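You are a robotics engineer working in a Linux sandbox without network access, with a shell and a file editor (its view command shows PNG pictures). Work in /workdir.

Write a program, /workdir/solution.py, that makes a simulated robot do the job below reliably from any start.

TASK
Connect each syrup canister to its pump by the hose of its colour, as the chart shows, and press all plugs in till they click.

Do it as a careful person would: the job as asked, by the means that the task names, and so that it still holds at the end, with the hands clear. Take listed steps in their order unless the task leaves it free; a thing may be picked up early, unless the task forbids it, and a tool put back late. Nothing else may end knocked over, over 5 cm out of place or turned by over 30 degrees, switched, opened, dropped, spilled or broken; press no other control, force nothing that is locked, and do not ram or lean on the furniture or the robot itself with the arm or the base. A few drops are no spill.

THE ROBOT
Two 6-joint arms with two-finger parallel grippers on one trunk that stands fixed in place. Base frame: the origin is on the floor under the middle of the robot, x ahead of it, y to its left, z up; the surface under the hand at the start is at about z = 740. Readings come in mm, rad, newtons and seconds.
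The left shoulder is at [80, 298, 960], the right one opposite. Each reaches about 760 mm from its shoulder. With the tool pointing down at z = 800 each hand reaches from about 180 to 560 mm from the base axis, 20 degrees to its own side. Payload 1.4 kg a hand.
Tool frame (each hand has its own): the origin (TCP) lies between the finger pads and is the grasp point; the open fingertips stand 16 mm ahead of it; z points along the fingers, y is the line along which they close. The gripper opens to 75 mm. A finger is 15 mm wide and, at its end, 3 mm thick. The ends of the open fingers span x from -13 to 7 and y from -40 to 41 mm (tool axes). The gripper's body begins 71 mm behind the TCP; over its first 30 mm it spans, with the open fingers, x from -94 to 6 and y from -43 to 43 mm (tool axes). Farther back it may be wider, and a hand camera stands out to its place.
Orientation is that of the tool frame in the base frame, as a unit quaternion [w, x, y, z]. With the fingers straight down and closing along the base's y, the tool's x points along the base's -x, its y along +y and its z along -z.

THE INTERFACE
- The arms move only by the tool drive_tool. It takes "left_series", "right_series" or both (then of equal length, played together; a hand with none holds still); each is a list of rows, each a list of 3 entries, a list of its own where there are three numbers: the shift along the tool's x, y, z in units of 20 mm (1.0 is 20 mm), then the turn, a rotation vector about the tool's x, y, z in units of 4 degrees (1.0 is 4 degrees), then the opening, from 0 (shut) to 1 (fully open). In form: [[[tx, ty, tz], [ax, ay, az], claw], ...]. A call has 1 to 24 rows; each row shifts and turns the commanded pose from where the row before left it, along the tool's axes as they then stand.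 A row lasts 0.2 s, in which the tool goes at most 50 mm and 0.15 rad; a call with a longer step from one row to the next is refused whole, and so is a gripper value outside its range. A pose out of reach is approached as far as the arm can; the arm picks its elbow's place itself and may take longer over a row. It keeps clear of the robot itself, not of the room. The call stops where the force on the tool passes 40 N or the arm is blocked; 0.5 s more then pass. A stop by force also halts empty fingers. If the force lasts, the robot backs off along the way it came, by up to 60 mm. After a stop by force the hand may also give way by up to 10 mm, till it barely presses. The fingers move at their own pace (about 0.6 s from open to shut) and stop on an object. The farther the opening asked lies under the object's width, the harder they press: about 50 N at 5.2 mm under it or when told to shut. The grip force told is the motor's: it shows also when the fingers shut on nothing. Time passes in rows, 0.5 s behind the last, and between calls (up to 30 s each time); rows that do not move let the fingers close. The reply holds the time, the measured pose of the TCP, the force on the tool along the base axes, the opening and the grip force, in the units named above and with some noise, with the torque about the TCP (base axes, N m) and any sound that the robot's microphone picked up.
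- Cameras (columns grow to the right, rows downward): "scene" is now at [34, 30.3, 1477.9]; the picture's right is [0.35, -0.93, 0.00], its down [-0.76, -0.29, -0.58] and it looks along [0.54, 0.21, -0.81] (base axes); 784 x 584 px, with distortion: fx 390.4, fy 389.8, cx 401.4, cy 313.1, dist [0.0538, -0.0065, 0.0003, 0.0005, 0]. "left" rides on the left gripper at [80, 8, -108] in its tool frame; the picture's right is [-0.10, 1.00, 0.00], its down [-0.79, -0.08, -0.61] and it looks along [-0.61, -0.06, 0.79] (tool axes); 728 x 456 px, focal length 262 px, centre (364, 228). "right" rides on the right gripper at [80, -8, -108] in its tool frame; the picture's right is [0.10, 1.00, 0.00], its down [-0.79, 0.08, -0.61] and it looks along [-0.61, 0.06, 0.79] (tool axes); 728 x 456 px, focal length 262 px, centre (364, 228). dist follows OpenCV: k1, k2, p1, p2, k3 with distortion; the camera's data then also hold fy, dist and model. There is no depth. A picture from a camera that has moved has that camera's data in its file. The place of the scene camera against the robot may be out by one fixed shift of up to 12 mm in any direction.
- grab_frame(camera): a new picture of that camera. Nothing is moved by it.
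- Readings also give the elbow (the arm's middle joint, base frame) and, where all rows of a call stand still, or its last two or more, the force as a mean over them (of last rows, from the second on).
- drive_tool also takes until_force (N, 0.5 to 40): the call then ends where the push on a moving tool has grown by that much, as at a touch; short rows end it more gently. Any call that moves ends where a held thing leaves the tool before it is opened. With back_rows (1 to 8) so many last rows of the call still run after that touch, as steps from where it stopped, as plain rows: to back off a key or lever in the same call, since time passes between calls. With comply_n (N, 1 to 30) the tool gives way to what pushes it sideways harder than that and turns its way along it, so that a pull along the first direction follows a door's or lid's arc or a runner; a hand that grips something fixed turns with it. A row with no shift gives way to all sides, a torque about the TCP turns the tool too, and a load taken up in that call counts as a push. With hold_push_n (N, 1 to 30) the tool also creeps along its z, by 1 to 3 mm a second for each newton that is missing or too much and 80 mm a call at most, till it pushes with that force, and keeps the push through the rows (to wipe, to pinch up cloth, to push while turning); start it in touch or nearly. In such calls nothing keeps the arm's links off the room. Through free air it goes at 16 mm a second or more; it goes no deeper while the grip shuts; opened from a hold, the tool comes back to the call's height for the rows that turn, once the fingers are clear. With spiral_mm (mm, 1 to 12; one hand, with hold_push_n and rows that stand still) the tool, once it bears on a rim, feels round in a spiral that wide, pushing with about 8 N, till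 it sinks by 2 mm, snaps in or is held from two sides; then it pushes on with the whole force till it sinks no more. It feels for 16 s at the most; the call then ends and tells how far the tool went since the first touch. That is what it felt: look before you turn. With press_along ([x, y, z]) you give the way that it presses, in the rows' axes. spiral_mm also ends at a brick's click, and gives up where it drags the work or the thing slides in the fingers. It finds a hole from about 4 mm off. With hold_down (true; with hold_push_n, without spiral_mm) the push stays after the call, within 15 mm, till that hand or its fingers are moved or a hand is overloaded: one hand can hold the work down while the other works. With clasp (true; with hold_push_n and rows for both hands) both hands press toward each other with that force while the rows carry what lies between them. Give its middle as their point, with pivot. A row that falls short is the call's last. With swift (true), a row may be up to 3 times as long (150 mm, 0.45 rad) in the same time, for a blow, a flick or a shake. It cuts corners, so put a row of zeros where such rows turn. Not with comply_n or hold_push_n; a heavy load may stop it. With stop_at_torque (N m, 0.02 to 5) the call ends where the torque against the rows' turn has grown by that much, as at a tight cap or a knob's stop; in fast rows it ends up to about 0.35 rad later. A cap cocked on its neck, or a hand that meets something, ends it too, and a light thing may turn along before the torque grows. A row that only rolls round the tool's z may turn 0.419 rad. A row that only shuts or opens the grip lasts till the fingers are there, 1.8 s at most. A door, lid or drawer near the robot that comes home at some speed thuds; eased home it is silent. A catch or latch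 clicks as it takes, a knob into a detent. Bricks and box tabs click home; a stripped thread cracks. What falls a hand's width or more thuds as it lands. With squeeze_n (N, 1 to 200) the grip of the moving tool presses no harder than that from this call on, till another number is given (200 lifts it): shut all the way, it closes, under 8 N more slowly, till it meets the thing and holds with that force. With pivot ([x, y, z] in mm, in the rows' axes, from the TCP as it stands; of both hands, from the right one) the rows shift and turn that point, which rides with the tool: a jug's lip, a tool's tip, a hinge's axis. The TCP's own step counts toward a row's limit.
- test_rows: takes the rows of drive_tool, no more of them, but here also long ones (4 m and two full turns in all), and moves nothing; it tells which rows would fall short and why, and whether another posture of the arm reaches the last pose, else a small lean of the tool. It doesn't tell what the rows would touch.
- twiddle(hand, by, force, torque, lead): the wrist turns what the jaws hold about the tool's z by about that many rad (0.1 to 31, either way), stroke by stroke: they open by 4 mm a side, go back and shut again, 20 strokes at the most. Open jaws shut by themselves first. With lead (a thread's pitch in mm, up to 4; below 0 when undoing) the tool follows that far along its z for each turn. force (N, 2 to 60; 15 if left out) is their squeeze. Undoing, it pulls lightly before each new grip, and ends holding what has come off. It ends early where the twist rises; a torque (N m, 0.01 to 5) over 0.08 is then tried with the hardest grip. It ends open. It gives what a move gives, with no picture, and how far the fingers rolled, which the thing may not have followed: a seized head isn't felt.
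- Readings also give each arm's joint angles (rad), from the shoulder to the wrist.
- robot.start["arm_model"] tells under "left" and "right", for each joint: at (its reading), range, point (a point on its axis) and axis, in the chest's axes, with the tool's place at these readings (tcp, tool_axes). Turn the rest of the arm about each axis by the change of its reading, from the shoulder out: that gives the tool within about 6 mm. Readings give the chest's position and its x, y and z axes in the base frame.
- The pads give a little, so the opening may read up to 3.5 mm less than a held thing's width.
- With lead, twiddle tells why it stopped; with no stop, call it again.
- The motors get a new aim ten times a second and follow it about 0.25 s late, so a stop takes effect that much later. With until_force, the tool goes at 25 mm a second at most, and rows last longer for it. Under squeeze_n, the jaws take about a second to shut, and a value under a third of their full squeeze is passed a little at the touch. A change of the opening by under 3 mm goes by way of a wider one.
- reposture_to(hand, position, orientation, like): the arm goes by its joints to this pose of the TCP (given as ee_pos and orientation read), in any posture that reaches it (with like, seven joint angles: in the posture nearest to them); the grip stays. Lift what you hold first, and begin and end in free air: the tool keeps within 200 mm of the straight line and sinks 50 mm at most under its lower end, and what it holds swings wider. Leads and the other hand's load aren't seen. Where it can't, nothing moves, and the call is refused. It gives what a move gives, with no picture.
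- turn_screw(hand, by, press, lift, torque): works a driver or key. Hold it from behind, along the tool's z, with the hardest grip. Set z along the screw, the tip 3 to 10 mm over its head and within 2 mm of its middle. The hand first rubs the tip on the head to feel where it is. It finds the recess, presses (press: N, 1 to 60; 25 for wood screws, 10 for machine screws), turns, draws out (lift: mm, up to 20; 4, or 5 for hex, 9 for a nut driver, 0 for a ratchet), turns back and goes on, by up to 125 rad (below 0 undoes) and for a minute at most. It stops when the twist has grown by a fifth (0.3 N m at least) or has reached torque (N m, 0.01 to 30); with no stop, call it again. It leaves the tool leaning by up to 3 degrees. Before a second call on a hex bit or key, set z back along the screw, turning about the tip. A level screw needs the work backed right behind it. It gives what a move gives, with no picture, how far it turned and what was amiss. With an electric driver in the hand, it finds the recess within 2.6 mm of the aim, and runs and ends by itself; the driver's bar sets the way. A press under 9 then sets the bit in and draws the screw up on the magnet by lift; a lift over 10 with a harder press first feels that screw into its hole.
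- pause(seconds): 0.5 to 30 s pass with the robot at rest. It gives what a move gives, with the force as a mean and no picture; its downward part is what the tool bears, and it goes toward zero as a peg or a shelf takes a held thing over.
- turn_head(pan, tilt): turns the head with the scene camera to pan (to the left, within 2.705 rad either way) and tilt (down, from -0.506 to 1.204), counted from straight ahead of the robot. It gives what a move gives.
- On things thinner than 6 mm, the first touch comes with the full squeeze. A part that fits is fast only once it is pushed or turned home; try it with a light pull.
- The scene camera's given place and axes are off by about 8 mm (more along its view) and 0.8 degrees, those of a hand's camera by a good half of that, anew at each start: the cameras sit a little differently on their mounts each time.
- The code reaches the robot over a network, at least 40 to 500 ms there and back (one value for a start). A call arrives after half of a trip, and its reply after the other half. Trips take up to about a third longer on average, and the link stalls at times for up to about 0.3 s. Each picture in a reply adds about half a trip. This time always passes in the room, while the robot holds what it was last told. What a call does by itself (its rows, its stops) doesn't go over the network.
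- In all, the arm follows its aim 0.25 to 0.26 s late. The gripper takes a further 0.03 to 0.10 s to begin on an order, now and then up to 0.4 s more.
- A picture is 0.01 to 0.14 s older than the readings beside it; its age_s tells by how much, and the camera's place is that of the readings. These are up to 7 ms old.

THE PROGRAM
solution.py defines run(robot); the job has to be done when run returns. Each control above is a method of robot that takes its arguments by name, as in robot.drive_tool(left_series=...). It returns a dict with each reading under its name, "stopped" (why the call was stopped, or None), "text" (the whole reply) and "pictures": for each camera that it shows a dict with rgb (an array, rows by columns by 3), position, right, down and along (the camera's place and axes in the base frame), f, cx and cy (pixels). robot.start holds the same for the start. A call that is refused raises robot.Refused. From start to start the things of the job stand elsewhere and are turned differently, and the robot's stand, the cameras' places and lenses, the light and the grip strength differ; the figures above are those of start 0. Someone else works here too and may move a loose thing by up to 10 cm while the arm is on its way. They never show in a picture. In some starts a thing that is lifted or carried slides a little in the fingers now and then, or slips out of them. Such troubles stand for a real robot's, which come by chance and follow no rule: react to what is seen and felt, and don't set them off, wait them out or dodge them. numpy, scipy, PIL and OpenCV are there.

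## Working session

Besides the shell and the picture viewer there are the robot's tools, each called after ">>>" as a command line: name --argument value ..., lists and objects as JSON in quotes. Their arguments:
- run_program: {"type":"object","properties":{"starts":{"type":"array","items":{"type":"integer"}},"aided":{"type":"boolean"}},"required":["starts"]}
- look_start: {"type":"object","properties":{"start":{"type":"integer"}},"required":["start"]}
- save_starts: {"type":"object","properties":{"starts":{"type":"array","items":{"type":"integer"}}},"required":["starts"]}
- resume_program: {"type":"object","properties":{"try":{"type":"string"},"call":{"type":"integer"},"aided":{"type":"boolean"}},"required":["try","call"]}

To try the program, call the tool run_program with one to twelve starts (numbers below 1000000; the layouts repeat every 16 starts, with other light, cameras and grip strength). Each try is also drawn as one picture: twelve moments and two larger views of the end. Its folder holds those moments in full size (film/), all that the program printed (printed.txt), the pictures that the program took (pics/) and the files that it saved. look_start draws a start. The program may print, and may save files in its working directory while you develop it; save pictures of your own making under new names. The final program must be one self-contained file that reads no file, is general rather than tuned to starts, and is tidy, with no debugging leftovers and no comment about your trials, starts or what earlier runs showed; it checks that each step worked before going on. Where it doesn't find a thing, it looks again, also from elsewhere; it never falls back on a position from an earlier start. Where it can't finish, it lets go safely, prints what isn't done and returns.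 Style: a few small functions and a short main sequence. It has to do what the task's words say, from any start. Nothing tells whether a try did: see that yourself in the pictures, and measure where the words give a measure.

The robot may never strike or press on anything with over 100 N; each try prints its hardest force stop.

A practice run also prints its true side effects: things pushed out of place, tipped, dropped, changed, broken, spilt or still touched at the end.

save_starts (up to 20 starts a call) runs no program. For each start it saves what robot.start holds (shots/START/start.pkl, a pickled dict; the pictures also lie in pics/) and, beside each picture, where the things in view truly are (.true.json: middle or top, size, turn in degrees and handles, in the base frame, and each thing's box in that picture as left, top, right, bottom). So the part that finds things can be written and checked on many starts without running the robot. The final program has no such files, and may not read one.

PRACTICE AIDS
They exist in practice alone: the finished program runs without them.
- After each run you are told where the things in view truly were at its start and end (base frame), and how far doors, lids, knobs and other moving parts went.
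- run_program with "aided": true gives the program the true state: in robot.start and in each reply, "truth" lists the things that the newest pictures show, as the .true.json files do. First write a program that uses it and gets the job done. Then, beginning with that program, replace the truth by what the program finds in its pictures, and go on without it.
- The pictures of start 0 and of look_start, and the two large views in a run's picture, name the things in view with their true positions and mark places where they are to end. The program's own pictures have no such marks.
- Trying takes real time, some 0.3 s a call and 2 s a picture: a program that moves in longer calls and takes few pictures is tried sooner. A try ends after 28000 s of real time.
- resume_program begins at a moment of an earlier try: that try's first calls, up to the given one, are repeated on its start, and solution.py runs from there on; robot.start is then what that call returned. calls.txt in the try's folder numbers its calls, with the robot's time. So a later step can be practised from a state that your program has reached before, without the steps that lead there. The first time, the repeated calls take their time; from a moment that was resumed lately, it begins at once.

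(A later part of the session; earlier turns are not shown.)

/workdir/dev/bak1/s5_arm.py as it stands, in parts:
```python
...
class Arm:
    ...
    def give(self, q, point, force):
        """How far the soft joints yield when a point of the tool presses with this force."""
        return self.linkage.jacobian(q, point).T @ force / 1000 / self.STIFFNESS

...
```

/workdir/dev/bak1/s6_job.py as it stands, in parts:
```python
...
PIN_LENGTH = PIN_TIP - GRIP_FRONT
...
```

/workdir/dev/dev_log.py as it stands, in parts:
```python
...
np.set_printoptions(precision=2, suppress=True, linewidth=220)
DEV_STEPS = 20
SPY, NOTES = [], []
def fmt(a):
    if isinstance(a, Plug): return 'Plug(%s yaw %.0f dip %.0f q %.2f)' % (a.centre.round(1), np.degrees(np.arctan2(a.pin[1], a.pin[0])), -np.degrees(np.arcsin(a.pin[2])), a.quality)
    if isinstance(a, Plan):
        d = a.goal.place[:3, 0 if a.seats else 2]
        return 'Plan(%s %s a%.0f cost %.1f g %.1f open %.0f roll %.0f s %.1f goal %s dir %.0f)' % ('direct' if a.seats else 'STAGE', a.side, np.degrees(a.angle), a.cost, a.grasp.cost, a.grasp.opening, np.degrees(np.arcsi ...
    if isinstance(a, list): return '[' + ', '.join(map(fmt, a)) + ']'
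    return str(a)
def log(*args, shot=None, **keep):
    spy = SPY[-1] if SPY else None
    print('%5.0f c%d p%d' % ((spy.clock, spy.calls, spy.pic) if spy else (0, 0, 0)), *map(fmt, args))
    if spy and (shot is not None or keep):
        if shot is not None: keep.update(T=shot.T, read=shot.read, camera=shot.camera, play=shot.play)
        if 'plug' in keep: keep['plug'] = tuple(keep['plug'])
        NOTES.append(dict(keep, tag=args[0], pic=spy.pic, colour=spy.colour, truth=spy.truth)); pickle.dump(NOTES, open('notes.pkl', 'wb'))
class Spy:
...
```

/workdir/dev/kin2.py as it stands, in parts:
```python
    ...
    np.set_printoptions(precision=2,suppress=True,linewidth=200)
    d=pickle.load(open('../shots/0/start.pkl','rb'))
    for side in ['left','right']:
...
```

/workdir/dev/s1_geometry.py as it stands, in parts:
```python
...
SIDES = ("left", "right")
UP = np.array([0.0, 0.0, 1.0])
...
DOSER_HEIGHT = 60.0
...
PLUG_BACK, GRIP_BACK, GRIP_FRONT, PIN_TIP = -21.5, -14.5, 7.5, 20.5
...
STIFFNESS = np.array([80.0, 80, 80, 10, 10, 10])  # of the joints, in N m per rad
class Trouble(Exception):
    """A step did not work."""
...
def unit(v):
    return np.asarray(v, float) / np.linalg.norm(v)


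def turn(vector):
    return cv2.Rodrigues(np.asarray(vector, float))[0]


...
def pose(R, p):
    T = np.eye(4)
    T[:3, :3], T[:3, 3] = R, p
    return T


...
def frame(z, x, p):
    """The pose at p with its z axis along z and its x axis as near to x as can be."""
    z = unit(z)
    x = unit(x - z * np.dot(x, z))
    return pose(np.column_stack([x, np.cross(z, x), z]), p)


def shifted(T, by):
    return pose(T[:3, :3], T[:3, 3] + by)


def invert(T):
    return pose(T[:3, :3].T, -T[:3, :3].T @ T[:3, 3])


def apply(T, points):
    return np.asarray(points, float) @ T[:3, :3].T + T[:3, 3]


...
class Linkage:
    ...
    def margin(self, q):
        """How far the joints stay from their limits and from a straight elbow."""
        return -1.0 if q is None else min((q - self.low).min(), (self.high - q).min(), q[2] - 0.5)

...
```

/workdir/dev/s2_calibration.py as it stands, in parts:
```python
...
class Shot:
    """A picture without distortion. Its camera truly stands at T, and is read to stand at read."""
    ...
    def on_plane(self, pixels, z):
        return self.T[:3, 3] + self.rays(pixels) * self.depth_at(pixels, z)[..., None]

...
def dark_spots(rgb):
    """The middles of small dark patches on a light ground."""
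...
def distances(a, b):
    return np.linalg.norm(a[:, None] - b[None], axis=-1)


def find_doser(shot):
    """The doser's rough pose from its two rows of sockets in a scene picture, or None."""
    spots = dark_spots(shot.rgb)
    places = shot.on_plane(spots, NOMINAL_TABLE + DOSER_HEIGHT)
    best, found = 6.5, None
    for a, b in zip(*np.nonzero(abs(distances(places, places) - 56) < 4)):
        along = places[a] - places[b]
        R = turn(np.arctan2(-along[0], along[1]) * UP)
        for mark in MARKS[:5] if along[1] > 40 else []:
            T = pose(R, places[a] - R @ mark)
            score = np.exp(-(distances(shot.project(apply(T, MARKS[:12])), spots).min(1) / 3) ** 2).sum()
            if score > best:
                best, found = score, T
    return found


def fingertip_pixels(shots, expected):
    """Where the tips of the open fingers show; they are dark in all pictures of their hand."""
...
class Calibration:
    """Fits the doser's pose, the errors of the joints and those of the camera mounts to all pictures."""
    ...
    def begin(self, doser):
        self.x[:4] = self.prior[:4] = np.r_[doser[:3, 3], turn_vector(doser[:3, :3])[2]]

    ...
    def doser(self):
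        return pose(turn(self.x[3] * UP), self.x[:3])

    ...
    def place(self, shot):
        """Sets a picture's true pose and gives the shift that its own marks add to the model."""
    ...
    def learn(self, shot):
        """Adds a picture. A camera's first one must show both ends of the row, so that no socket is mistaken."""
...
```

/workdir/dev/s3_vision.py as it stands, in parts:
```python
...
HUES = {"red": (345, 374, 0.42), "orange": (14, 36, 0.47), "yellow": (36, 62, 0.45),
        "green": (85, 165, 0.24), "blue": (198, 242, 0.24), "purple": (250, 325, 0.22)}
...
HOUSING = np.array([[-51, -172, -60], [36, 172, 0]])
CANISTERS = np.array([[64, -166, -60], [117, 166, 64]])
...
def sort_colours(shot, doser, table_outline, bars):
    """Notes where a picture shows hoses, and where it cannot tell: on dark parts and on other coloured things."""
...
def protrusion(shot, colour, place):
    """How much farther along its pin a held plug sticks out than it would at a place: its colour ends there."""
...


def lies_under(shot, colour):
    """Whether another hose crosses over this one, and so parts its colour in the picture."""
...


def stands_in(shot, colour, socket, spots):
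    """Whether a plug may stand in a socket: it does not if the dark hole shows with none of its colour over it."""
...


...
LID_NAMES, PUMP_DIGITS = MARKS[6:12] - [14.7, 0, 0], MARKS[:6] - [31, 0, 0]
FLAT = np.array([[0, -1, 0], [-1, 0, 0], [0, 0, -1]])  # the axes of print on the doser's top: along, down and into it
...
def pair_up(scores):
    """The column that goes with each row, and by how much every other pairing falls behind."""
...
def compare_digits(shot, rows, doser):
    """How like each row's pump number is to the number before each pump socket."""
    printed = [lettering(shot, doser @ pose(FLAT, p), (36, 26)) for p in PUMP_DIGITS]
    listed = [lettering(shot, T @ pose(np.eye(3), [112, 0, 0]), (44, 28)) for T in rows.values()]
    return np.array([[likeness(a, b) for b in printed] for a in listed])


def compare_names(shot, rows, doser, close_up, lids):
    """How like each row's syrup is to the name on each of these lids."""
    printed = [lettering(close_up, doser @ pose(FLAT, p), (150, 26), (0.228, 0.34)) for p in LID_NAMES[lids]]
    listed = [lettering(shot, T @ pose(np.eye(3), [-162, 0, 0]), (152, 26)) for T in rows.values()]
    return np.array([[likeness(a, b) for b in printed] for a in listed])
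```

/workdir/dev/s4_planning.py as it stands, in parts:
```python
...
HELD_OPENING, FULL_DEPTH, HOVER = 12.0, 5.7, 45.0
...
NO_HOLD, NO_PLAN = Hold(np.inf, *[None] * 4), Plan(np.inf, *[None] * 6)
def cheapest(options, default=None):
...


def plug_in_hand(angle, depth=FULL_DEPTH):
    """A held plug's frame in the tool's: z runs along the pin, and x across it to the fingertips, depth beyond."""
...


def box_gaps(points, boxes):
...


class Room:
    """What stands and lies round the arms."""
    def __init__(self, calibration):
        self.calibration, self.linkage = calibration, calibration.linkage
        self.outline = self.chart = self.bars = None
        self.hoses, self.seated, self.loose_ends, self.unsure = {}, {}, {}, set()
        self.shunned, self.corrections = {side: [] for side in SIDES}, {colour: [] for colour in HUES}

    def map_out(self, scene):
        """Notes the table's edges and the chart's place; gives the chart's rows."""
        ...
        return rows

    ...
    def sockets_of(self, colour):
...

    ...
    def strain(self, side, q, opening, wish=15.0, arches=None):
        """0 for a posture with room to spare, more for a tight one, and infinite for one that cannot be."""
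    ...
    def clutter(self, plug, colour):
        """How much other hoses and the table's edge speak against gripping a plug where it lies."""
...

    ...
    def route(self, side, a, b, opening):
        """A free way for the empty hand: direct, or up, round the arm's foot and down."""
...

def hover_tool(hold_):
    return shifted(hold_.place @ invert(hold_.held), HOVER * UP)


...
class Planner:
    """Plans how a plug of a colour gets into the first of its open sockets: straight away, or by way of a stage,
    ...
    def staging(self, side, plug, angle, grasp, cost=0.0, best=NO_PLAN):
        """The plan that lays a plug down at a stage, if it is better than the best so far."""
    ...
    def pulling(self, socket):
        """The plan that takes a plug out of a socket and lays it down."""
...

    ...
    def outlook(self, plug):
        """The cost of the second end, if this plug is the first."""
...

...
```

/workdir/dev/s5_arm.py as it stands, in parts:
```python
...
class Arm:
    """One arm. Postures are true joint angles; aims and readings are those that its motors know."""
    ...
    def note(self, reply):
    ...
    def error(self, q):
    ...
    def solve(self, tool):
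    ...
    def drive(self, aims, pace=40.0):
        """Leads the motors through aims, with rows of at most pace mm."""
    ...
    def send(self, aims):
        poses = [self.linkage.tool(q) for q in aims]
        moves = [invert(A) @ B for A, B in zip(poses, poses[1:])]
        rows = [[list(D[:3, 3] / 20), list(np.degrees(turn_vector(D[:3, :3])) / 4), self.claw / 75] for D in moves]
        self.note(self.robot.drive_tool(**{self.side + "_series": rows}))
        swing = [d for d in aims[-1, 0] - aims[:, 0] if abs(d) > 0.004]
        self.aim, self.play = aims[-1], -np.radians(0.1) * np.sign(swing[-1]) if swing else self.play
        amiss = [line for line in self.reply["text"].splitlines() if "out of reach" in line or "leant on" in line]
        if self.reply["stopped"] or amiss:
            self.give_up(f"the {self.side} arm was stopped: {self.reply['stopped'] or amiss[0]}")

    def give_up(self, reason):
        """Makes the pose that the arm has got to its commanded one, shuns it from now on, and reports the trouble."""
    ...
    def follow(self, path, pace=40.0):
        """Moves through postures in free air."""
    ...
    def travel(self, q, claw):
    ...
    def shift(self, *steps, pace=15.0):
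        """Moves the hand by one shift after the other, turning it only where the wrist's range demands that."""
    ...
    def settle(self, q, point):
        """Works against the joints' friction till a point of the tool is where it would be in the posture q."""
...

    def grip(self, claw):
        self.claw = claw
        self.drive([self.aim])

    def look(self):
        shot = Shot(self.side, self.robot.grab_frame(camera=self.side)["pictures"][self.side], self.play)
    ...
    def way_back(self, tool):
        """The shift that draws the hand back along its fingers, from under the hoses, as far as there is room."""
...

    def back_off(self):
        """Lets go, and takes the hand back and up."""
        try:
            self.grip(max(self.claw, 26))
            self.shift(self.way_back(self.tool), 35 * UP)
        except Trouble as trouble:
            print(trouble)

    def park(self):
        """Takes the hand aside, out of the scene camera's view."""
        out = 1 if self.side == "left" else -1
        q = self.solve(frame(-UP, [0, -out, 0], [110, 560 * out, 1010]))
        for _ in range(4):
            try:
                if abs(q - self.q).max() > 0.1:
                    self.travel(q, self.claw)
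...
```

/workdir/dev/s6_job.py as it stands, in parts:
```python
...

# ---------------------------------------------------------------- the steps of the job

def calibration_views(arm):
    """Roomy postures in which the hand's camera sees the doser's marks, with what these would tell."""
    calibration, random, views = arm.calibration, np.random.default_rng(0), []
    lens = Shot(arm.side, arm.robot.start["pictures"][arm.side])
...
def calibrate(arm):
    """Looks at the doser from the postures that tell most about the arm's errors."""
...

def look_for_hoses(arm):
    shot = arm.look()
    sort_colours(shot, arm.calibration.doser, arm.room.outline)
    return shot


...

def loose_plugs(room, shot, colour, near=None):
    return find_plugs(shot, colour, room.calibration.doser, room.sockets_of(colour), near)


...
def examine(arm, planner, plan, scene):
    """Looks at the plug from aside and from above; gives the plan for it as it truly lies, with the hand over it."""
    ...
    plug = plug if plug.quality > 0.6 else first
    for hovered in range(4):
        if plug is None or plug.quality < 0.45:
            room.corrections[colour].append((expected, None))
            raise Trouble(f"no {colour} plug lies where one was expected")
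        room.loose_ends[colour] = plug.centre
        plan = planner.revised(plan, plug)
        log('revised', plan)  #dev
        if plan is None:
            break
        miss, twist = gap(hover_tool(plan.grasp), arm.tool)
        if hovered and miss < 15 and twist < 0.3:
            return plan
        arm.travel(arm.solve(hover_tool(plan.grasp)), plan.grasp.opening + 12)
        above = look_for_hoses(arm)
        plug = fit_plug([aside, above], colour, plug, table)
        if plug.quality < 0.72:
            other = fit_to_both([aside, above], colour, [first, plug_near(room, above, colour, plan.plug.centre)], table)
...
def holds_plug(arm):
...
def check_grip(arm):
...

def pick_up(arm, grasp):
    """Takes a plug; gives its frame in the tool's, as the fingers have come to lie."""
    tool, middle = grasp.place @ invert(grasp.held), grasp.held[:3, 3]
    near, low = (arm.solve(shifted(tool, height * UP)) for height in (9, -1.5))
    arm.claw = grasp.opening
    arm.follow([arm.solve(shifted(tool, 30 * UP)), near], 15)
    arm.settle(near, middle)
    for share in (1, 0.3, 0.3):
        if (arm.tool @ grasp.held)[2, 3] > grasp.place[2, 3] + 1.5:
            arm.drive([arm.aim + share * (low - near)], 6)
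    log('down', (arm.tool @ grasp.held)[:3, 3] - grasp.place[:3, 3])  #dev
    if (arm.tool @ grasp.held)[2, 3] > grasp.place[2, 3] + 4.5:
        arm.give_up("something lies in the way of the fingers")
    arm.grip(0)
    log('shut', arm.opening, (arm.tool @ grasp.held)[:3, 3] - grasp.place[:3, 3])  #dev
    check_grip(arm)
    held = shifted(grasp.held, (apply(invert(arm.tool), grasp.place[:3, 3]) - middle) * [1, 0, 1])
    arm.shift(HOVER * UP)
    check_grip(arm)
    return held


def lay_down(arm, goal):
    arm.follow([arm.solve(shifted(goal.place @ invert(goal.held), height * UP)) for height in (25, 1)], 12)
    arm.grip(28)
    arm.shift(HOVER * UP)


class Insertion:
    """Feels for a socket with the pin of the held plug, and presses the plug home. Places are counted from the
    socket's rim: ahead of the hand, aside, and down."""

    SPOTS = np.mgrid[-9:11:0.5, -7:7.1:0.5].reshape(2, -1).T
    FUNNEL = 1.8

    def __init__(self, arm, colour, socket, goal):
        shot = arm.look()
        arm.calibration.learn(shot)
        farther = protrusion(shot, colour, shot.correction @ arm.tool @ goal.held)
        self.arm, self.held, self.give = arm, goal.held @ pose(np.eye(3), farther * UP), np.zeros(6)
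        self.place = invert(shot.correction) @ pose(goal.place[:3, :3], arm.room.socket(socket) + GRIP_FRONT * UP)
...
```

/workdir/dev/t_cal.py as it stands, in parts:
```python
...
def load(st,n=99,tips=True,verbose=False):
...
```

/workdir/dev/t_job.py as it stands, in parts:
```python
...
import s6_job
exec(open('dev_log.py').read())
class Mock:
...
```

View /tmp/m.png

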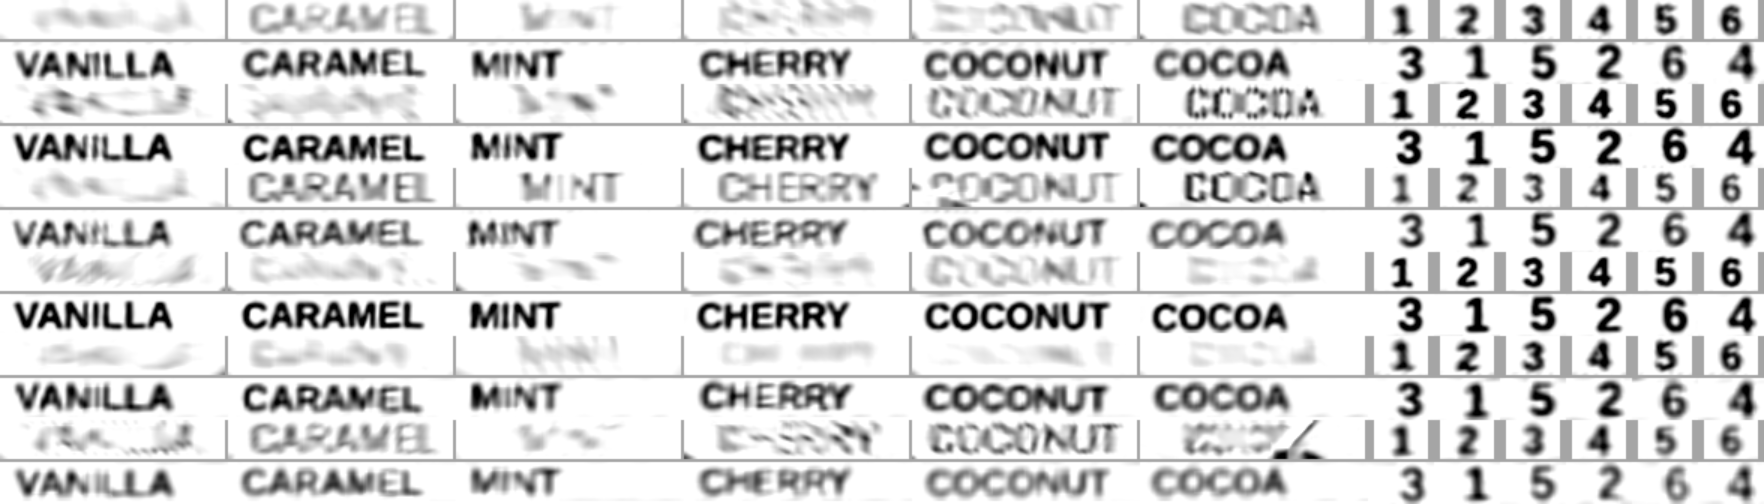

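```bash
cd /workdir/dev; python3 - <<'E'
import pickle
s=pickle.load(open('../shots/0/start.pkl','rb')); print([k for k in s], s.get('head pan, tilt'))
def sub(f,a,b):
    t=open(f).read(); assert t.count(a)==1,(f,a,t.count(a)); open(f,'w').write(t.replace(a,b))
f='s3_vision.py'
sub(f,'pose(FLAT, p), (36, 26))','pose(FLAT, p), (40, 28), (0.9, 0.9))')
sub(f,'[112, 0, 0]','[116, 0, 0]'); sub(f,'(0.228, 0.34)','(0.233, 0.34)')
f='s4_planning.py'
sub(f,'''        self.outline = self.chart = self.bars = None
''','''        self.outline, self.chart, self.bars = None, CANISTERS, None
''')
f='s2_calibration.py'
sub(f,'''    """The doser's rough pose from its two rows of sockets in a scene picture, or None."""''','''    """The doser's rough pose from its two rows of sockets in a scene picture."""''')
sub(f,'''                best, found = score, T
    return found
''','''                best, found = score, T
    if found is None:
        raise Trouble("the doser is not seen")
    return found
''')
f='s5_arm.py'; t=open(f).read()
a=t.index('    def back_off(self):')
t=t[:a]+'''    def back_off(self):
        self.grip(max(self.claw, 26))
        self.shift(self.way_back(self.tool), 35 * UP)

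    def park(self):
        """Lets go, and takes the hand back, up and aside, out of the scene camera's view."""
        out = 1 if self.side == "left" else -1
        q = self.solve(frame(-UP, [0, -out, 0], [110, 560 * out, 1010]))
        for move in 4 * [self.back_off, lambda: self.travel(q, self.claw)]:
            try:
                if abs(q - self.q).max() > 0.1:
                    move()
            except Trouble as trouble:
                print(trouble)
'''
t=t.replace('''        self.note(self.robot.drive_tool(**{self.side + "_series": rows}))
''','''        try:
            self.note(self.robot.drive_tool(**{self.side + "_series": rows}))
        except self.robot.Refused as refusal:
            raise Trouble(f"a move of the {self.side} arm was refused: {refusal}")
''').replace('''    def grip(self, claw):
        self.claw = claw
        self.drive([self.aim])
''','''    def grip(self, claw):
        if claw != self.claw:
            self.claw = claw
            self.drive([self.aim])
''')
open(f,'w').write(t)

f='s6_job.py'; t=open(f).read()
a=t.index('def hover_tool(hold_):'); b=t.index('def loose_plugs(')
t=t[:a]+'''def viewpoints(arm, point, depths, turns=()):
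    """Postures in which the hand's camera has a point in the clear part of its picture, each with the camera's pose."""
    mount, upright = arm.calibration.mount[arm.side], frame(-UP, arm.linkage.base - point, 0)
    turns = [*turns] + [upright @ pose(turn([0, pitch, 0]) @ turn(roll * UP), 0)
                        for pitch in (-0.4, 0, 0.4) for roll in (-1, -0.5, 0, 0.5, 1)]
    for T, aside, ahead, depth in itertools.product(turns, (-120, 0, 120), (-25, -60, -90), depths):
        tool = pose(T[:3, :3], point - T[:3, :3] @ apply(mount, [aside, ahead, depth]))
        q = arm.linkage.solve(tool)
        if arm.linkage.margin(q) > 0.1:
            yield q, tool @ mount


def best_view(arm, options, then=None):
    """The cheapest of these postures, with its strain, that a free way leads to, and from it on to another; or None."""
    arches, rated = arm.room.arches(), []
    for cost, q in sorted(options, key=lambda o: o[0]):
        if len(rated) < 8 or cost < rated[7][0]:
            rated = sorted(rated + [(cost + arm.room.strain(arm.side, q, 40, 35, arches), q)], key=lambda o: o[0])
    for cost, q in rated[:8]:
        if cost < np.inf and arm.room.route(arm.side, arm.q, q, 40) and (then is None or arm.room.route(arm.side, q, then, 40)):
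            return q
    return None


def look_at(arms, points, depths):
    """A picture in which the points show as large as can be, taken by the nearest hand that can do that."""
    for arm in sorted(arms, key=lambda a: np.linalg.norm(points.mean(0) - a.linkage.base)):
        options = []
        for q, T in viewpoints(arm, points.mean(0), depths):
            across, down, depth = apply(invert(T), points).T
            if (abs(across) < 1.1 * depth).all() and (abs(down / depth + 0.4) < 0.33).all():
                options.append((-900 * min((T[2, 3] - points[:, 2]) / np.linalg.norm(points - T[:3, 3], axis=1) / depth), q))
        q = best_view(arm, options)
        if q is not None:
            arm.travel(q, 40)
            shot = arm.look()
            arm.calibration.learn(shot)
            arm.park()
            return shot
    raise Trouble("no hand finds a place to look from")


def side_view(arm, plan):
    """A roomy posture from which the hand's camera sees the plug well aside of how it will see it from the hover."""
    centre, pin, hover, options = plan.plug.centre, plan.plug.pin, hover_tool(plan.grasp), []
    usual = unit(np.cross(pin, (hover @ arm.calibration.mount[arm.side])[:3, 3] - centre))
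    for q, T in viewpoints(arm, centre, (175, 230), [hover]):
        sight = T[:3, 3] - centre
        parallax = np.linalg.norm(np.cross(usual, unit(np.cross(pin, sight))))
        if parallax > 0.4 and abs(unit(sight) @ pin) < 0.75:
            line = apply(invert(arm.calibration.doser), np.linspace(T[:3, 3], centre, 30))
            hidden = box_gaps(line, np.array([HOUSING, CANISTERS])).min() < 6
            options.append((5 * hidden + np.linalg.norm(sight) / 80 - 2 * min(parallax, 0.65) + abs(q - plan.grasp.q).max() / 2, q))
    q = best_view(arm, options, arm.solve(hover))
    return arm.solve(hover) if q is None else q


'''+t[b:]
t=t.replace('look_for_hoses(arm)','room.sort_colours(arm.look())').replace('''        if plan is None:
            break''','''        if plan.cost == np.inf:
            break''')
a=t.index('def pick_up(arm, grasp):')
t=t[:a]+'''def pick_up(arm, grasp):
    """Takes a plug; gives its frame in the tool's, as the fingers have come to lie."""
    tool, middle = grasp.place @ invert(grasp.held), grasp.held[:3, 3]
    near, low = (arm.solve(shifted(tool, height * UP)) for height in (9, -1.5))

    def too_high():
        return apply(arm.tool, middle)[2] - grasp.place[2, 3]

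    arm.claw = grasp.opening
    arm.follow([arm.solve(shifted(tool, 30 * UP)), near], 15)
    arm.settle(near, middle)
    arm.drive([arm.aim + low - near], 6)
    for _ in range(3):
        if too_high() > 1.2:
            arm.drive([arm.aim + 0.8 * (low - arm.q)], 6)
    log('down', (arm.tool @ grasp.held)[:3, 3] - grasp.place[:3, 3])  #dev
    if too_high() > 4.5 + (grasp.opening - HELD_OPENING) / 2 * abs(grasp.place[2, 1]):
        arm.give_up("something lies in the way of the fingers")
    arm.grip(0)
    log('shut', arm.opening, (arm.tool @ grasp.held)[:3, 3] - grasp.place[:3, 3])  #dev
    check_grip(arm)
    held = shifted(grasp.held, (apply(invert(arm.tool), grasp.place[:3, 3]) - middle) * [1, 0, 1])
    arm.shift(HOVER * UP)
    check_grip(arm)
    return held


def grip_in_socket(arm, grasp):
    """Grips a plug that stands in a socket, coming from behind."""
    tool = grasp.place @ invert(grasp.held)
    arm.travel(arm.solve(shifted(tool, arm.way_back(tool) + 20 * UP)), 34)
    arm.follow([arm.solve(shifted(tool, -20 * tool[:3, 2])), grasp.q], 10)
    arm.settle(grasp.q, grasp.held[:3, 3])
    arm.grip(0)
    log('gripped', arm.opening)  #dev
    check_grip(arm)


def draw_up(arm, held):
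    """Pulls the held plug up from a socket, no harder than that takes."""
    tool, q = arm.tool, arm.q
    above = arm.solve(shifted(tool, 25 * UP))
    for force in (0, 6, 10, 14, 18):
        arm.drive([above - arm.error(above) - arm.linkage.give(q, held, force)], 12)
        log('pull', force, (arm.tool @ held)[2, 3] - (tool @ held)[2, 3], arm.opening, arm.reply[arm.side + '_ft_force'])  #dev
        check_grip(arm)
        if (arm.tool @ held)[2, 3] > (tool @ held)[2, 3] + 15:
            return arm.follow([arm.solve(shifted(tool, HOVER * UP))])
    arm.give_up("the plug does not come out of its socket")


def carry(arm, planner, plan, bend=0):
    arm.follow(planner.carry(plan, arm.q, bend), 28)
    check_grip(arm)


def lay_down(arm, planner, plan):
    if plan.cost == np.inf:
        raise Trouble("there is no place to lay the plug down")
    carry(arm, planner, plan)
    arm.follow([arm.solve(shifted(plan.goal.place @ invert(plan.goal.held), height * UP)) for height in (25, 1)], 12)
    arm.grip(28)


class Insertion:
    """Feels for a socket with the pin of the held plug, and presses the plug home. Places are counted from the
    socket's rim: ahead of the hand, aside, and down."""

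    SPOTS = np.mgrid[-9:13:0.5, -7:7.1:0.5].reshape(2, -1).T
    FUNNEL = 2.2

    def __init__(self, arm, colour, socket, plan):
        shot = arm.look()
        arm.calibration.learn(shot)
        farther = protrusion(shot, colour, shot.correction @ arm.tool @ plan.goal.held)
        self.arm, self.angle, self.give = arm, plan.angle, np.zeros(6)
        self.held = plan.goal.held @ pose(np.eye(3), farther * UP)
        self.place = invert(shot.correction) @ pose(plan.goal.place[:3, :3], arm.room.socket(socket) + GRIP_FRONT * UP)
        log('hover', shot.marks, self.place[:3, 3] - plan.goal.place[:3, 3], farther, shot=shot, held=self.held, tool=arm.tool)  #dev

    def posture(self, spot, depth):
        """The posture with the pin's tip at a place."""
        return self.arm.solve(self.place @ pose(np.eye(3), [*spot, depth - PIN_LENGTH]) @ invert(self.held))

    def where(self):
        """The place of the pin's tip; the links bend under the push."""
        bend = self.arm.calibration.x[Calibration.SAG[self.arm.side]] * STIFFNESS * self.give
        tool = self.arm.linkage.tool(self.arm.q - bend)
        return apply(invert(self.place) @ tool @ self.held, PIN_LENGTH * UP)

    def press(self, spot, depths, force, lag=0.0):
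        """Moves the pin through the depths, and leans on it at the last."""
        postures = [self.posture(spot, depth) for depth in depths]
        self.give = self.arm.linkage.give(postures[-1], self.held, force)
        aims = [q - self.arm.error(q) + lag for q in postures]
        self.arm.drive(aims[:-1] + [aims[-1] + self.give], 6 if len(depths) > 1 else 15)
        log('press', force, self.where(), self.arm.reply[self.arm.side + '_ft_force'], self.clicked)  #dev
        check_grip(self.arm)

    @property
    def clicked(self):
        return self.arm.heard.rfind("snap") > self.arm.heard.rfind("pop")

    def probe(self, spot):
        """Whether the pin goes in at a spot. It comes down slowly, so that the joints lag evenly."""
        arm, (*here, depth) = self.arm, self.where()
        self.give = np.zeros(6)
        arm.follow([self.posture(here, min(depth, -12)), self.posture(spot, -19)], 15)
        arm.follow([self.posture(spot, -7)], 5)
        log('probe', spot, self.where())  #dev
        self.press(spot, (2, 9), 5, arm.aim - arm.reading)
        if 2.2 < self.where()[2] < 5.5 and not self.clicked:
            self.press(self.where()[:2], [12], 9)
        return self.clicked or self.where()[2] > 3.4

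    def find(self):
        """Probes where the socket most likely is, given where the pin has met the rim so far."""
        chance = (1 + (((self.SPOTS - [1.5, 0]) / [3, 1.8]) ** 2).sum(1)) ** -1.6
        drift, self.arm.heard = np.zeros(2), ""
        for _ in range(16):
            spot = self.SPOTS[(np.exp(-(distances(self.SPOTS, self.SPOTS) / self.FUNNEL) ** 4) @ chance).argmax()]
            if self.probe(spot - drift):
                return
            met = self.where()[:2]
            drift = np.clip(drift + 0.6 * (met - spot), -3, 3)
            chance *= 1 - 0.85 * np.exp(-(np.linalg.norm(self.SPOTS - met, axis=1) / self.FUNNEL) ** 4)
        self.arm.give_up("the pin does not find the socket")

    def regrip(self):
        """Lets the plug stand in the socket, and grips it anew, upright and a little higher."""
        spot = np.maximum(self.where()[:2] / 2, [0.5, -np.inf])
        self.held = plug_in_hand(self.angle)
        self.arm.grip(24)
        self.arm.follow([self.posture(spot, -8), self.posture(spot, 6.5)], 8)
        self.arm.settle(self.posture(spot, 6.5), self.held[:3, 3])
        self.arm.grip(0)
        log('regrip', self.where(), self.arm.opening)  #dev
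        check_grip(self.arm)

    def press_home(self):
        """Presses harder and harder till the plug clicks. One that sticks is gripped anew."""
        for strongest in (19, 22, 22):
            spot = self.where()[:2]
            for force in (9, 11, 13, 16, 19, 22):
                if not self.clicked and force <= strongest:
                    self.press(spot, [PIN_LENGTH + 3], force)
            depth, self.give = self.where()[2], np.zeros(6)
            self.arm.drive([self.arm.reading], 25)
            if self.clicked or depth < 5:
                break
            self.regrip()
        if not self.clicked:
            self.arm.give_up("the plug does not click")


class Job:
    def __init__(self, robot):
        self.robot, self.calibration = robot, Calibration(robot.start)
        self.room = Room(self.calibration)
        self.arms = {side: Arm(robot, side, self.room) for side in SIDES}
        self.wanted, self.colour = {}, None
        self.failures, self.misses = dict.fromkeys(HUES, 0), dict.fromkeys(HUES, 0)

    def clear_hands(self):
        for arm in self.arms.values():
            arm.park()

    def scene(self):
        """A scene picture with both hands out of the way."""
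        self.clear_hands()
        shot = Shot("scene", self.robot.grab_frame(camera="scene")["pictures"]["scene"])
        self.calibration.place(shot)
        return shot

    def find_things(self):
        """Finds the doser, the chart and the table, and turns the head if they are not all in view."""
        pan, tilt = self.robot.start["head pan, tilt"]
        for more_pan, more_tilt in ((0, -0.15), (0.35, 0), (-0.35, 0), (0, 0.15), (0, 0)):
            try:
                shot = self.scene()
                self.calibration.begin(find_doser(shot))
                self.calibration.learn(shot)
                return self.room.map_out(shot)
            except Trouble as trouble:
                print(trouble)
                self.robot.turn_head(pan=pan + more_pan, tilt=min(tilt + more_tilt, 1.2))
        raise Trouble("the doser and its chart are not found")

    def calibrate_arms(self):
        for arm in self.arms.values():
            calibrate(arm)
            arm.park()

    def read_chart(self):
        """Pairs the chart's numbers with those at the pumps and its names with those on the lids, by their looks."""
        digits, names = np.zeros((6, 6)), np.zeros((6, 6))
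        for depths in ((115, 135, 160), (150, 175), (190,)):
            scene = self.scene()
            rows = self.room.map_out(scene)
            digits += compare_digits(scene, rows, self.calibration.doser)
            for lids in ([0, 1, 2], [3, 4, 5]):
                close_up = look_at(self.arms.values(), apply(self.calibration.doser, LID_NAMES[lids]), depths)
                names[:, lids] += compare_names(scene, rows, self.calibration.doser, close_up, lids)
            (pumps, lead), (canisters, other_lead) = pair_up(digits), pair_up(names)
            log('chart', list(rows), pumps, canisters, lead, other_lead, np.diag(names), cal=self.calibration.x.copy(), outline=self.room.outline)  #dev
            if min(lead, other_lead) > 0.08:
                self.wanted = {colour: (int(pump), 6 + int(canister)) for colour, pump, canister in zip(rows, pumps, canisters)}
                return
        raise Trouble("the chart cannot be read")

    def survey(self):
        """A scene picture, from which the places of the hoses are noted, and the sockets that have come empty."""
        room = self.room
        shot = room.sort_colours(self.scene())
        spots = dark_spots(shot.rgb)
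        for colour, cover in shot.colours.items():
            room.hoses[colour] = shot.on_plane(np.argwhere(cover > 0.5)[:, ::-1], self.calibration.table + 3)
        for socket, colour in list(room.seated.items()):
            if not stands_in(shot, colour, room.socket(socket), spots):
                print(f"a {colour} plug has come out of its socket")
                del room.seated[socket]
                room.unsure.clear()
        self.calibration.covered, room.loose_ends = list(room.seated), {}
        log('survey', room.seated, room.unsure, shot=shot)  #dev
        return shot

    def pictures(self, scene):
        """The scene picture, and then those that the hands take at both ends of the doser."""
        yield scene
        for y in (250, -250):
            try:
                yield self.room.sort_colours(look_at(self.arms.values(), apply(self.calibration.doser, [[-70, y, -DOSER_HEIGHT]]), [260]))
            except Trouble as trouble:
                print(trouble)
                self.clear_hands()

    def unfinished(self):
        return [c for c, sockets in self.wanted.items() if any(s not in self.room.seated or s in self.room.unsure for s in sockets)]

    def planner(self, colour):
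        return Planner(self.room, colour, [socket for socket in self.wanted[colour] if socket not in self.room.seated])

    def reluctance(self, colour, scene):
        """A hose that is begun comes first, then one that lies on top, and one that goes to a middle canister."""
        if self.room.sockets_of(colour):
            return 4 * self.failures[colour] - 30
        return 4 * self.failures[colour] + 5 * lies_under(scene, colour) + abs(self.wanted[colour][1] - 8.5)

    def choose(self, shot, queue):
        """The planner and the plan for the loose plug in a picture that is best taken next."""
        best = np.inf, None, NO_PLAN
        for reluctance, colour in queue:
            if reluctance + 1 < best[0] and len(self.room.sockets_of(colour)) < 2:
                planner, corrections = self.planner(colour), self.room.corrections[colour][::-1]
                for plug in loose_plugs(self.room, shot, colour):
                    plug = next((better for at, better in corrections if np.linalg.norm(at - plug.centre) < 15), plug)
                    if plug:
                        plan, doubt = planner.best(plug), 30 * max(0, 0.8 - plug.quality)
                        cost = reluctance + plan.cost + doubt + self.room.clutter(plug, colour) + planner.outlook(plug)
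                        log('candidate', colour, plug, plan, round(self.room.clutter(plug, colour), 1), round(planner.outlook(plug), 1))  #dev
                        best = cheapest([best, (cost, planner, plan)], best)
        return best[1:]

    def bring(self, planner, plan, shot):
        """Takes a loose plug to its socket and presses it in, or moves it to a stage."""
        arm, room, self.colour = self.arms[plan.side], self.room, planner.colour
        self.robot.colour = planner.colour  #dev
        log('CHOSEN', planner.colour, planner.socket, plan)  #dev
        bend, room.loose_ends = room.bend(plan.plug, self.colour), {self.colour: plan.plug.centre}
        plan = examine(arm, planner, plan, shot)
        room.loose_ends, room.corrections[self.colour] = {}, []
        plan = plan._replace(goal=plan.goal._replace(held=pick_up(arm, plan.grasp)))
        if not plan.seats:
            return lay_down(arm, planner, plan)
        try:
            carry(arm, planner, plan, bend)
            self.insert(arm, planner.socket, plan)
        except Trouble as trouble:
            if not holds_plug(arm):
                raise
            print(trouble)
            self.put_away(arm, planner, plan, planner.socket)
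            raise Trouble(f"the {self.colour} plug is laid down again")

    def insert(self, arm, socket, plan):
        """Finds the socket and presses the plug in; till it has clicked, it counts as unsure."""
        insertion = Insertion(arm, self.colour, socket, plan)
        insertion.find()
        self.room.seated[socket] = self.colour
        self.room.unsure.add(socket)
        insertion.press_home()
        self.room.unsure.discard(socket)
        self.misses[self.colour] = 0
        log('SEATED', self.colour, socket)  #dev

    def put_away(self, arm, planner, plan, socket):
        """Draws the held plug up from a socket and lays it down at a stage."""
        draw_up(arm, plan.grasp.held)
        self.room.seated.pop(socket, None)
        self.room.unsure.discard(socket)
        lay_down(arm, planner, planner.staging(arm.side, plan.plug, plan.angle, plan.grasp))

    def unplug(self, socket):
        """Takes a plug out again, to lay its hose out anew."""
        del self.room.seated[socket]
        planner = self.planner(self.colour)
        plan = planner.pulling(socket)
        self.room.seated[socket] = self.colour
        log('UNPLUG', self.colour, socket, plan)  #dev
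        if plan.cost == np.inf:
            raise Trouble(f"no hand can take the {self.colour} plug out")
        grip_in_socket(self.arms[plan.side], plan.grasp)
        self.put_away(self.arms[plan.side], planner, plan, socket)
        self.failures[self.colour] += 1

    def step(self, scene):
        """Brings on the hose that is next in turn. One whose second end cannot be had is begun anew."""
        queue = sorted((self.reluctance(colour, scene), colour) for colour in self.unfinished())
        self.colour = queue[0][1]
        self.robot.colour = self.colour  #dev
        plugged = self.room.sockets_of(self.colour)
        unsure = [socket for socket in plugged if socket in self.room.unsure]
        if not unsure and not (plugged and self.misses[self.colour] >= 3):
            for shot in self.pictures(scene):
                planner, plan = self.choose(shot, queue[:1] if plugged else queue)
                if planner:
                    return self.bring(planner, plan, shot)
        self.room.corrections[self.colour] = []
        if not plugged:
            raise Trouble("no loose plug is seen within reach")
        self.unplug((unsure or plugged)[0])

    def connect_all(self):
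        for _ in range(MOST_STEPS):
            scene = self.survey()
            if not self.unfinished():
                return
            try:
                self.step(scene)
            except Trouble as trouble:
                print(trouble)
                self.failures[self.colour] += 1
                self.misses[self.colour] += 1

    def report(self):
        missing = self.unfinished() if self.wanted else list(HUES)
        print("not connected: " + ", ".join(missing) if missing else "all six hoses are connected, and all plugs have clicked")


def run(robot):
    robot = Spy(robot)  #dev
    job = Job(robot)
    try:
        job.find_things()
        job.calibrate_arms()
        job.read_chart()
        job.connect_all()
    except Trouble as trouble:
        print(trouble)
    job.clear_hands()
    job.report()
'''
t=t.replace('''# ---------------------------------------------------------------- the steps of the job
''','''# ---------------------------------------------------------------- the steps of the job

MOST_STEPS = 50

''')
open(f,'w').write(t)
sub('dev_log.py','DEV_STEPS = 20\n','MOST_STEPS = 28\n')
sub('dev_log.py',"    if isinstance(a, Plan):\n","    if isinstance(a, Plan):\n        if a.goal is None: return 'None'\n")
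E
cat > t_sp.py <<'E'
from s6_job import *
S=Insertion.SPOTS; F=Insertion.FUNNEL
chance = (1 + (((S - [1.5, 0]) / [3, 1.8]) ** 2).sum(1)) ** -1.6
out=[]
for _ in range(16):
    s=S[(np.exp(-(distances(S,S)/F)**4)@chance).argmax()]; out.append(tuple(map(float,s))); chance*=1-.85*np.exp(-(np.linalg.norm(S-s,axis=1)/F)**4)
print(out)
E
python3 t_sp.py
```

```text
['stopped', 'text', 'clock', 'left_ee_pos', 'left_orientation', 'left_ft_force', 'left_wrist_torque', 'left_opening', 'left_grip_force', 'left_joint angles', 'left_elbow', 'right_ee_pos', 'right_orientation', 'right_ft_force', 'right_wrist_torque', 'right_opening', 'right_grip_force', 'right_joint angles', 'right_elbow', 'chest position', 'chest axes', 'head pan, tilt', 'pictures', 'arm_model'] [0.363, 0.953]
[(1.5, 0.0), (4.0, 0.0), (-1.0, 0.0), (1.5, -2.0), (1.5, 2.5), (-3.0, 0.0), (6.0, 0.0), (-1.5, -3.0), (4.5, -3.0), (-1.5, 2.5), (4.5, 2.5), (8.5, 0.0), (-5.5, 0.0), (1.5, 0.0), (7.5, 3.5), (-4.5, 3.5)]
```

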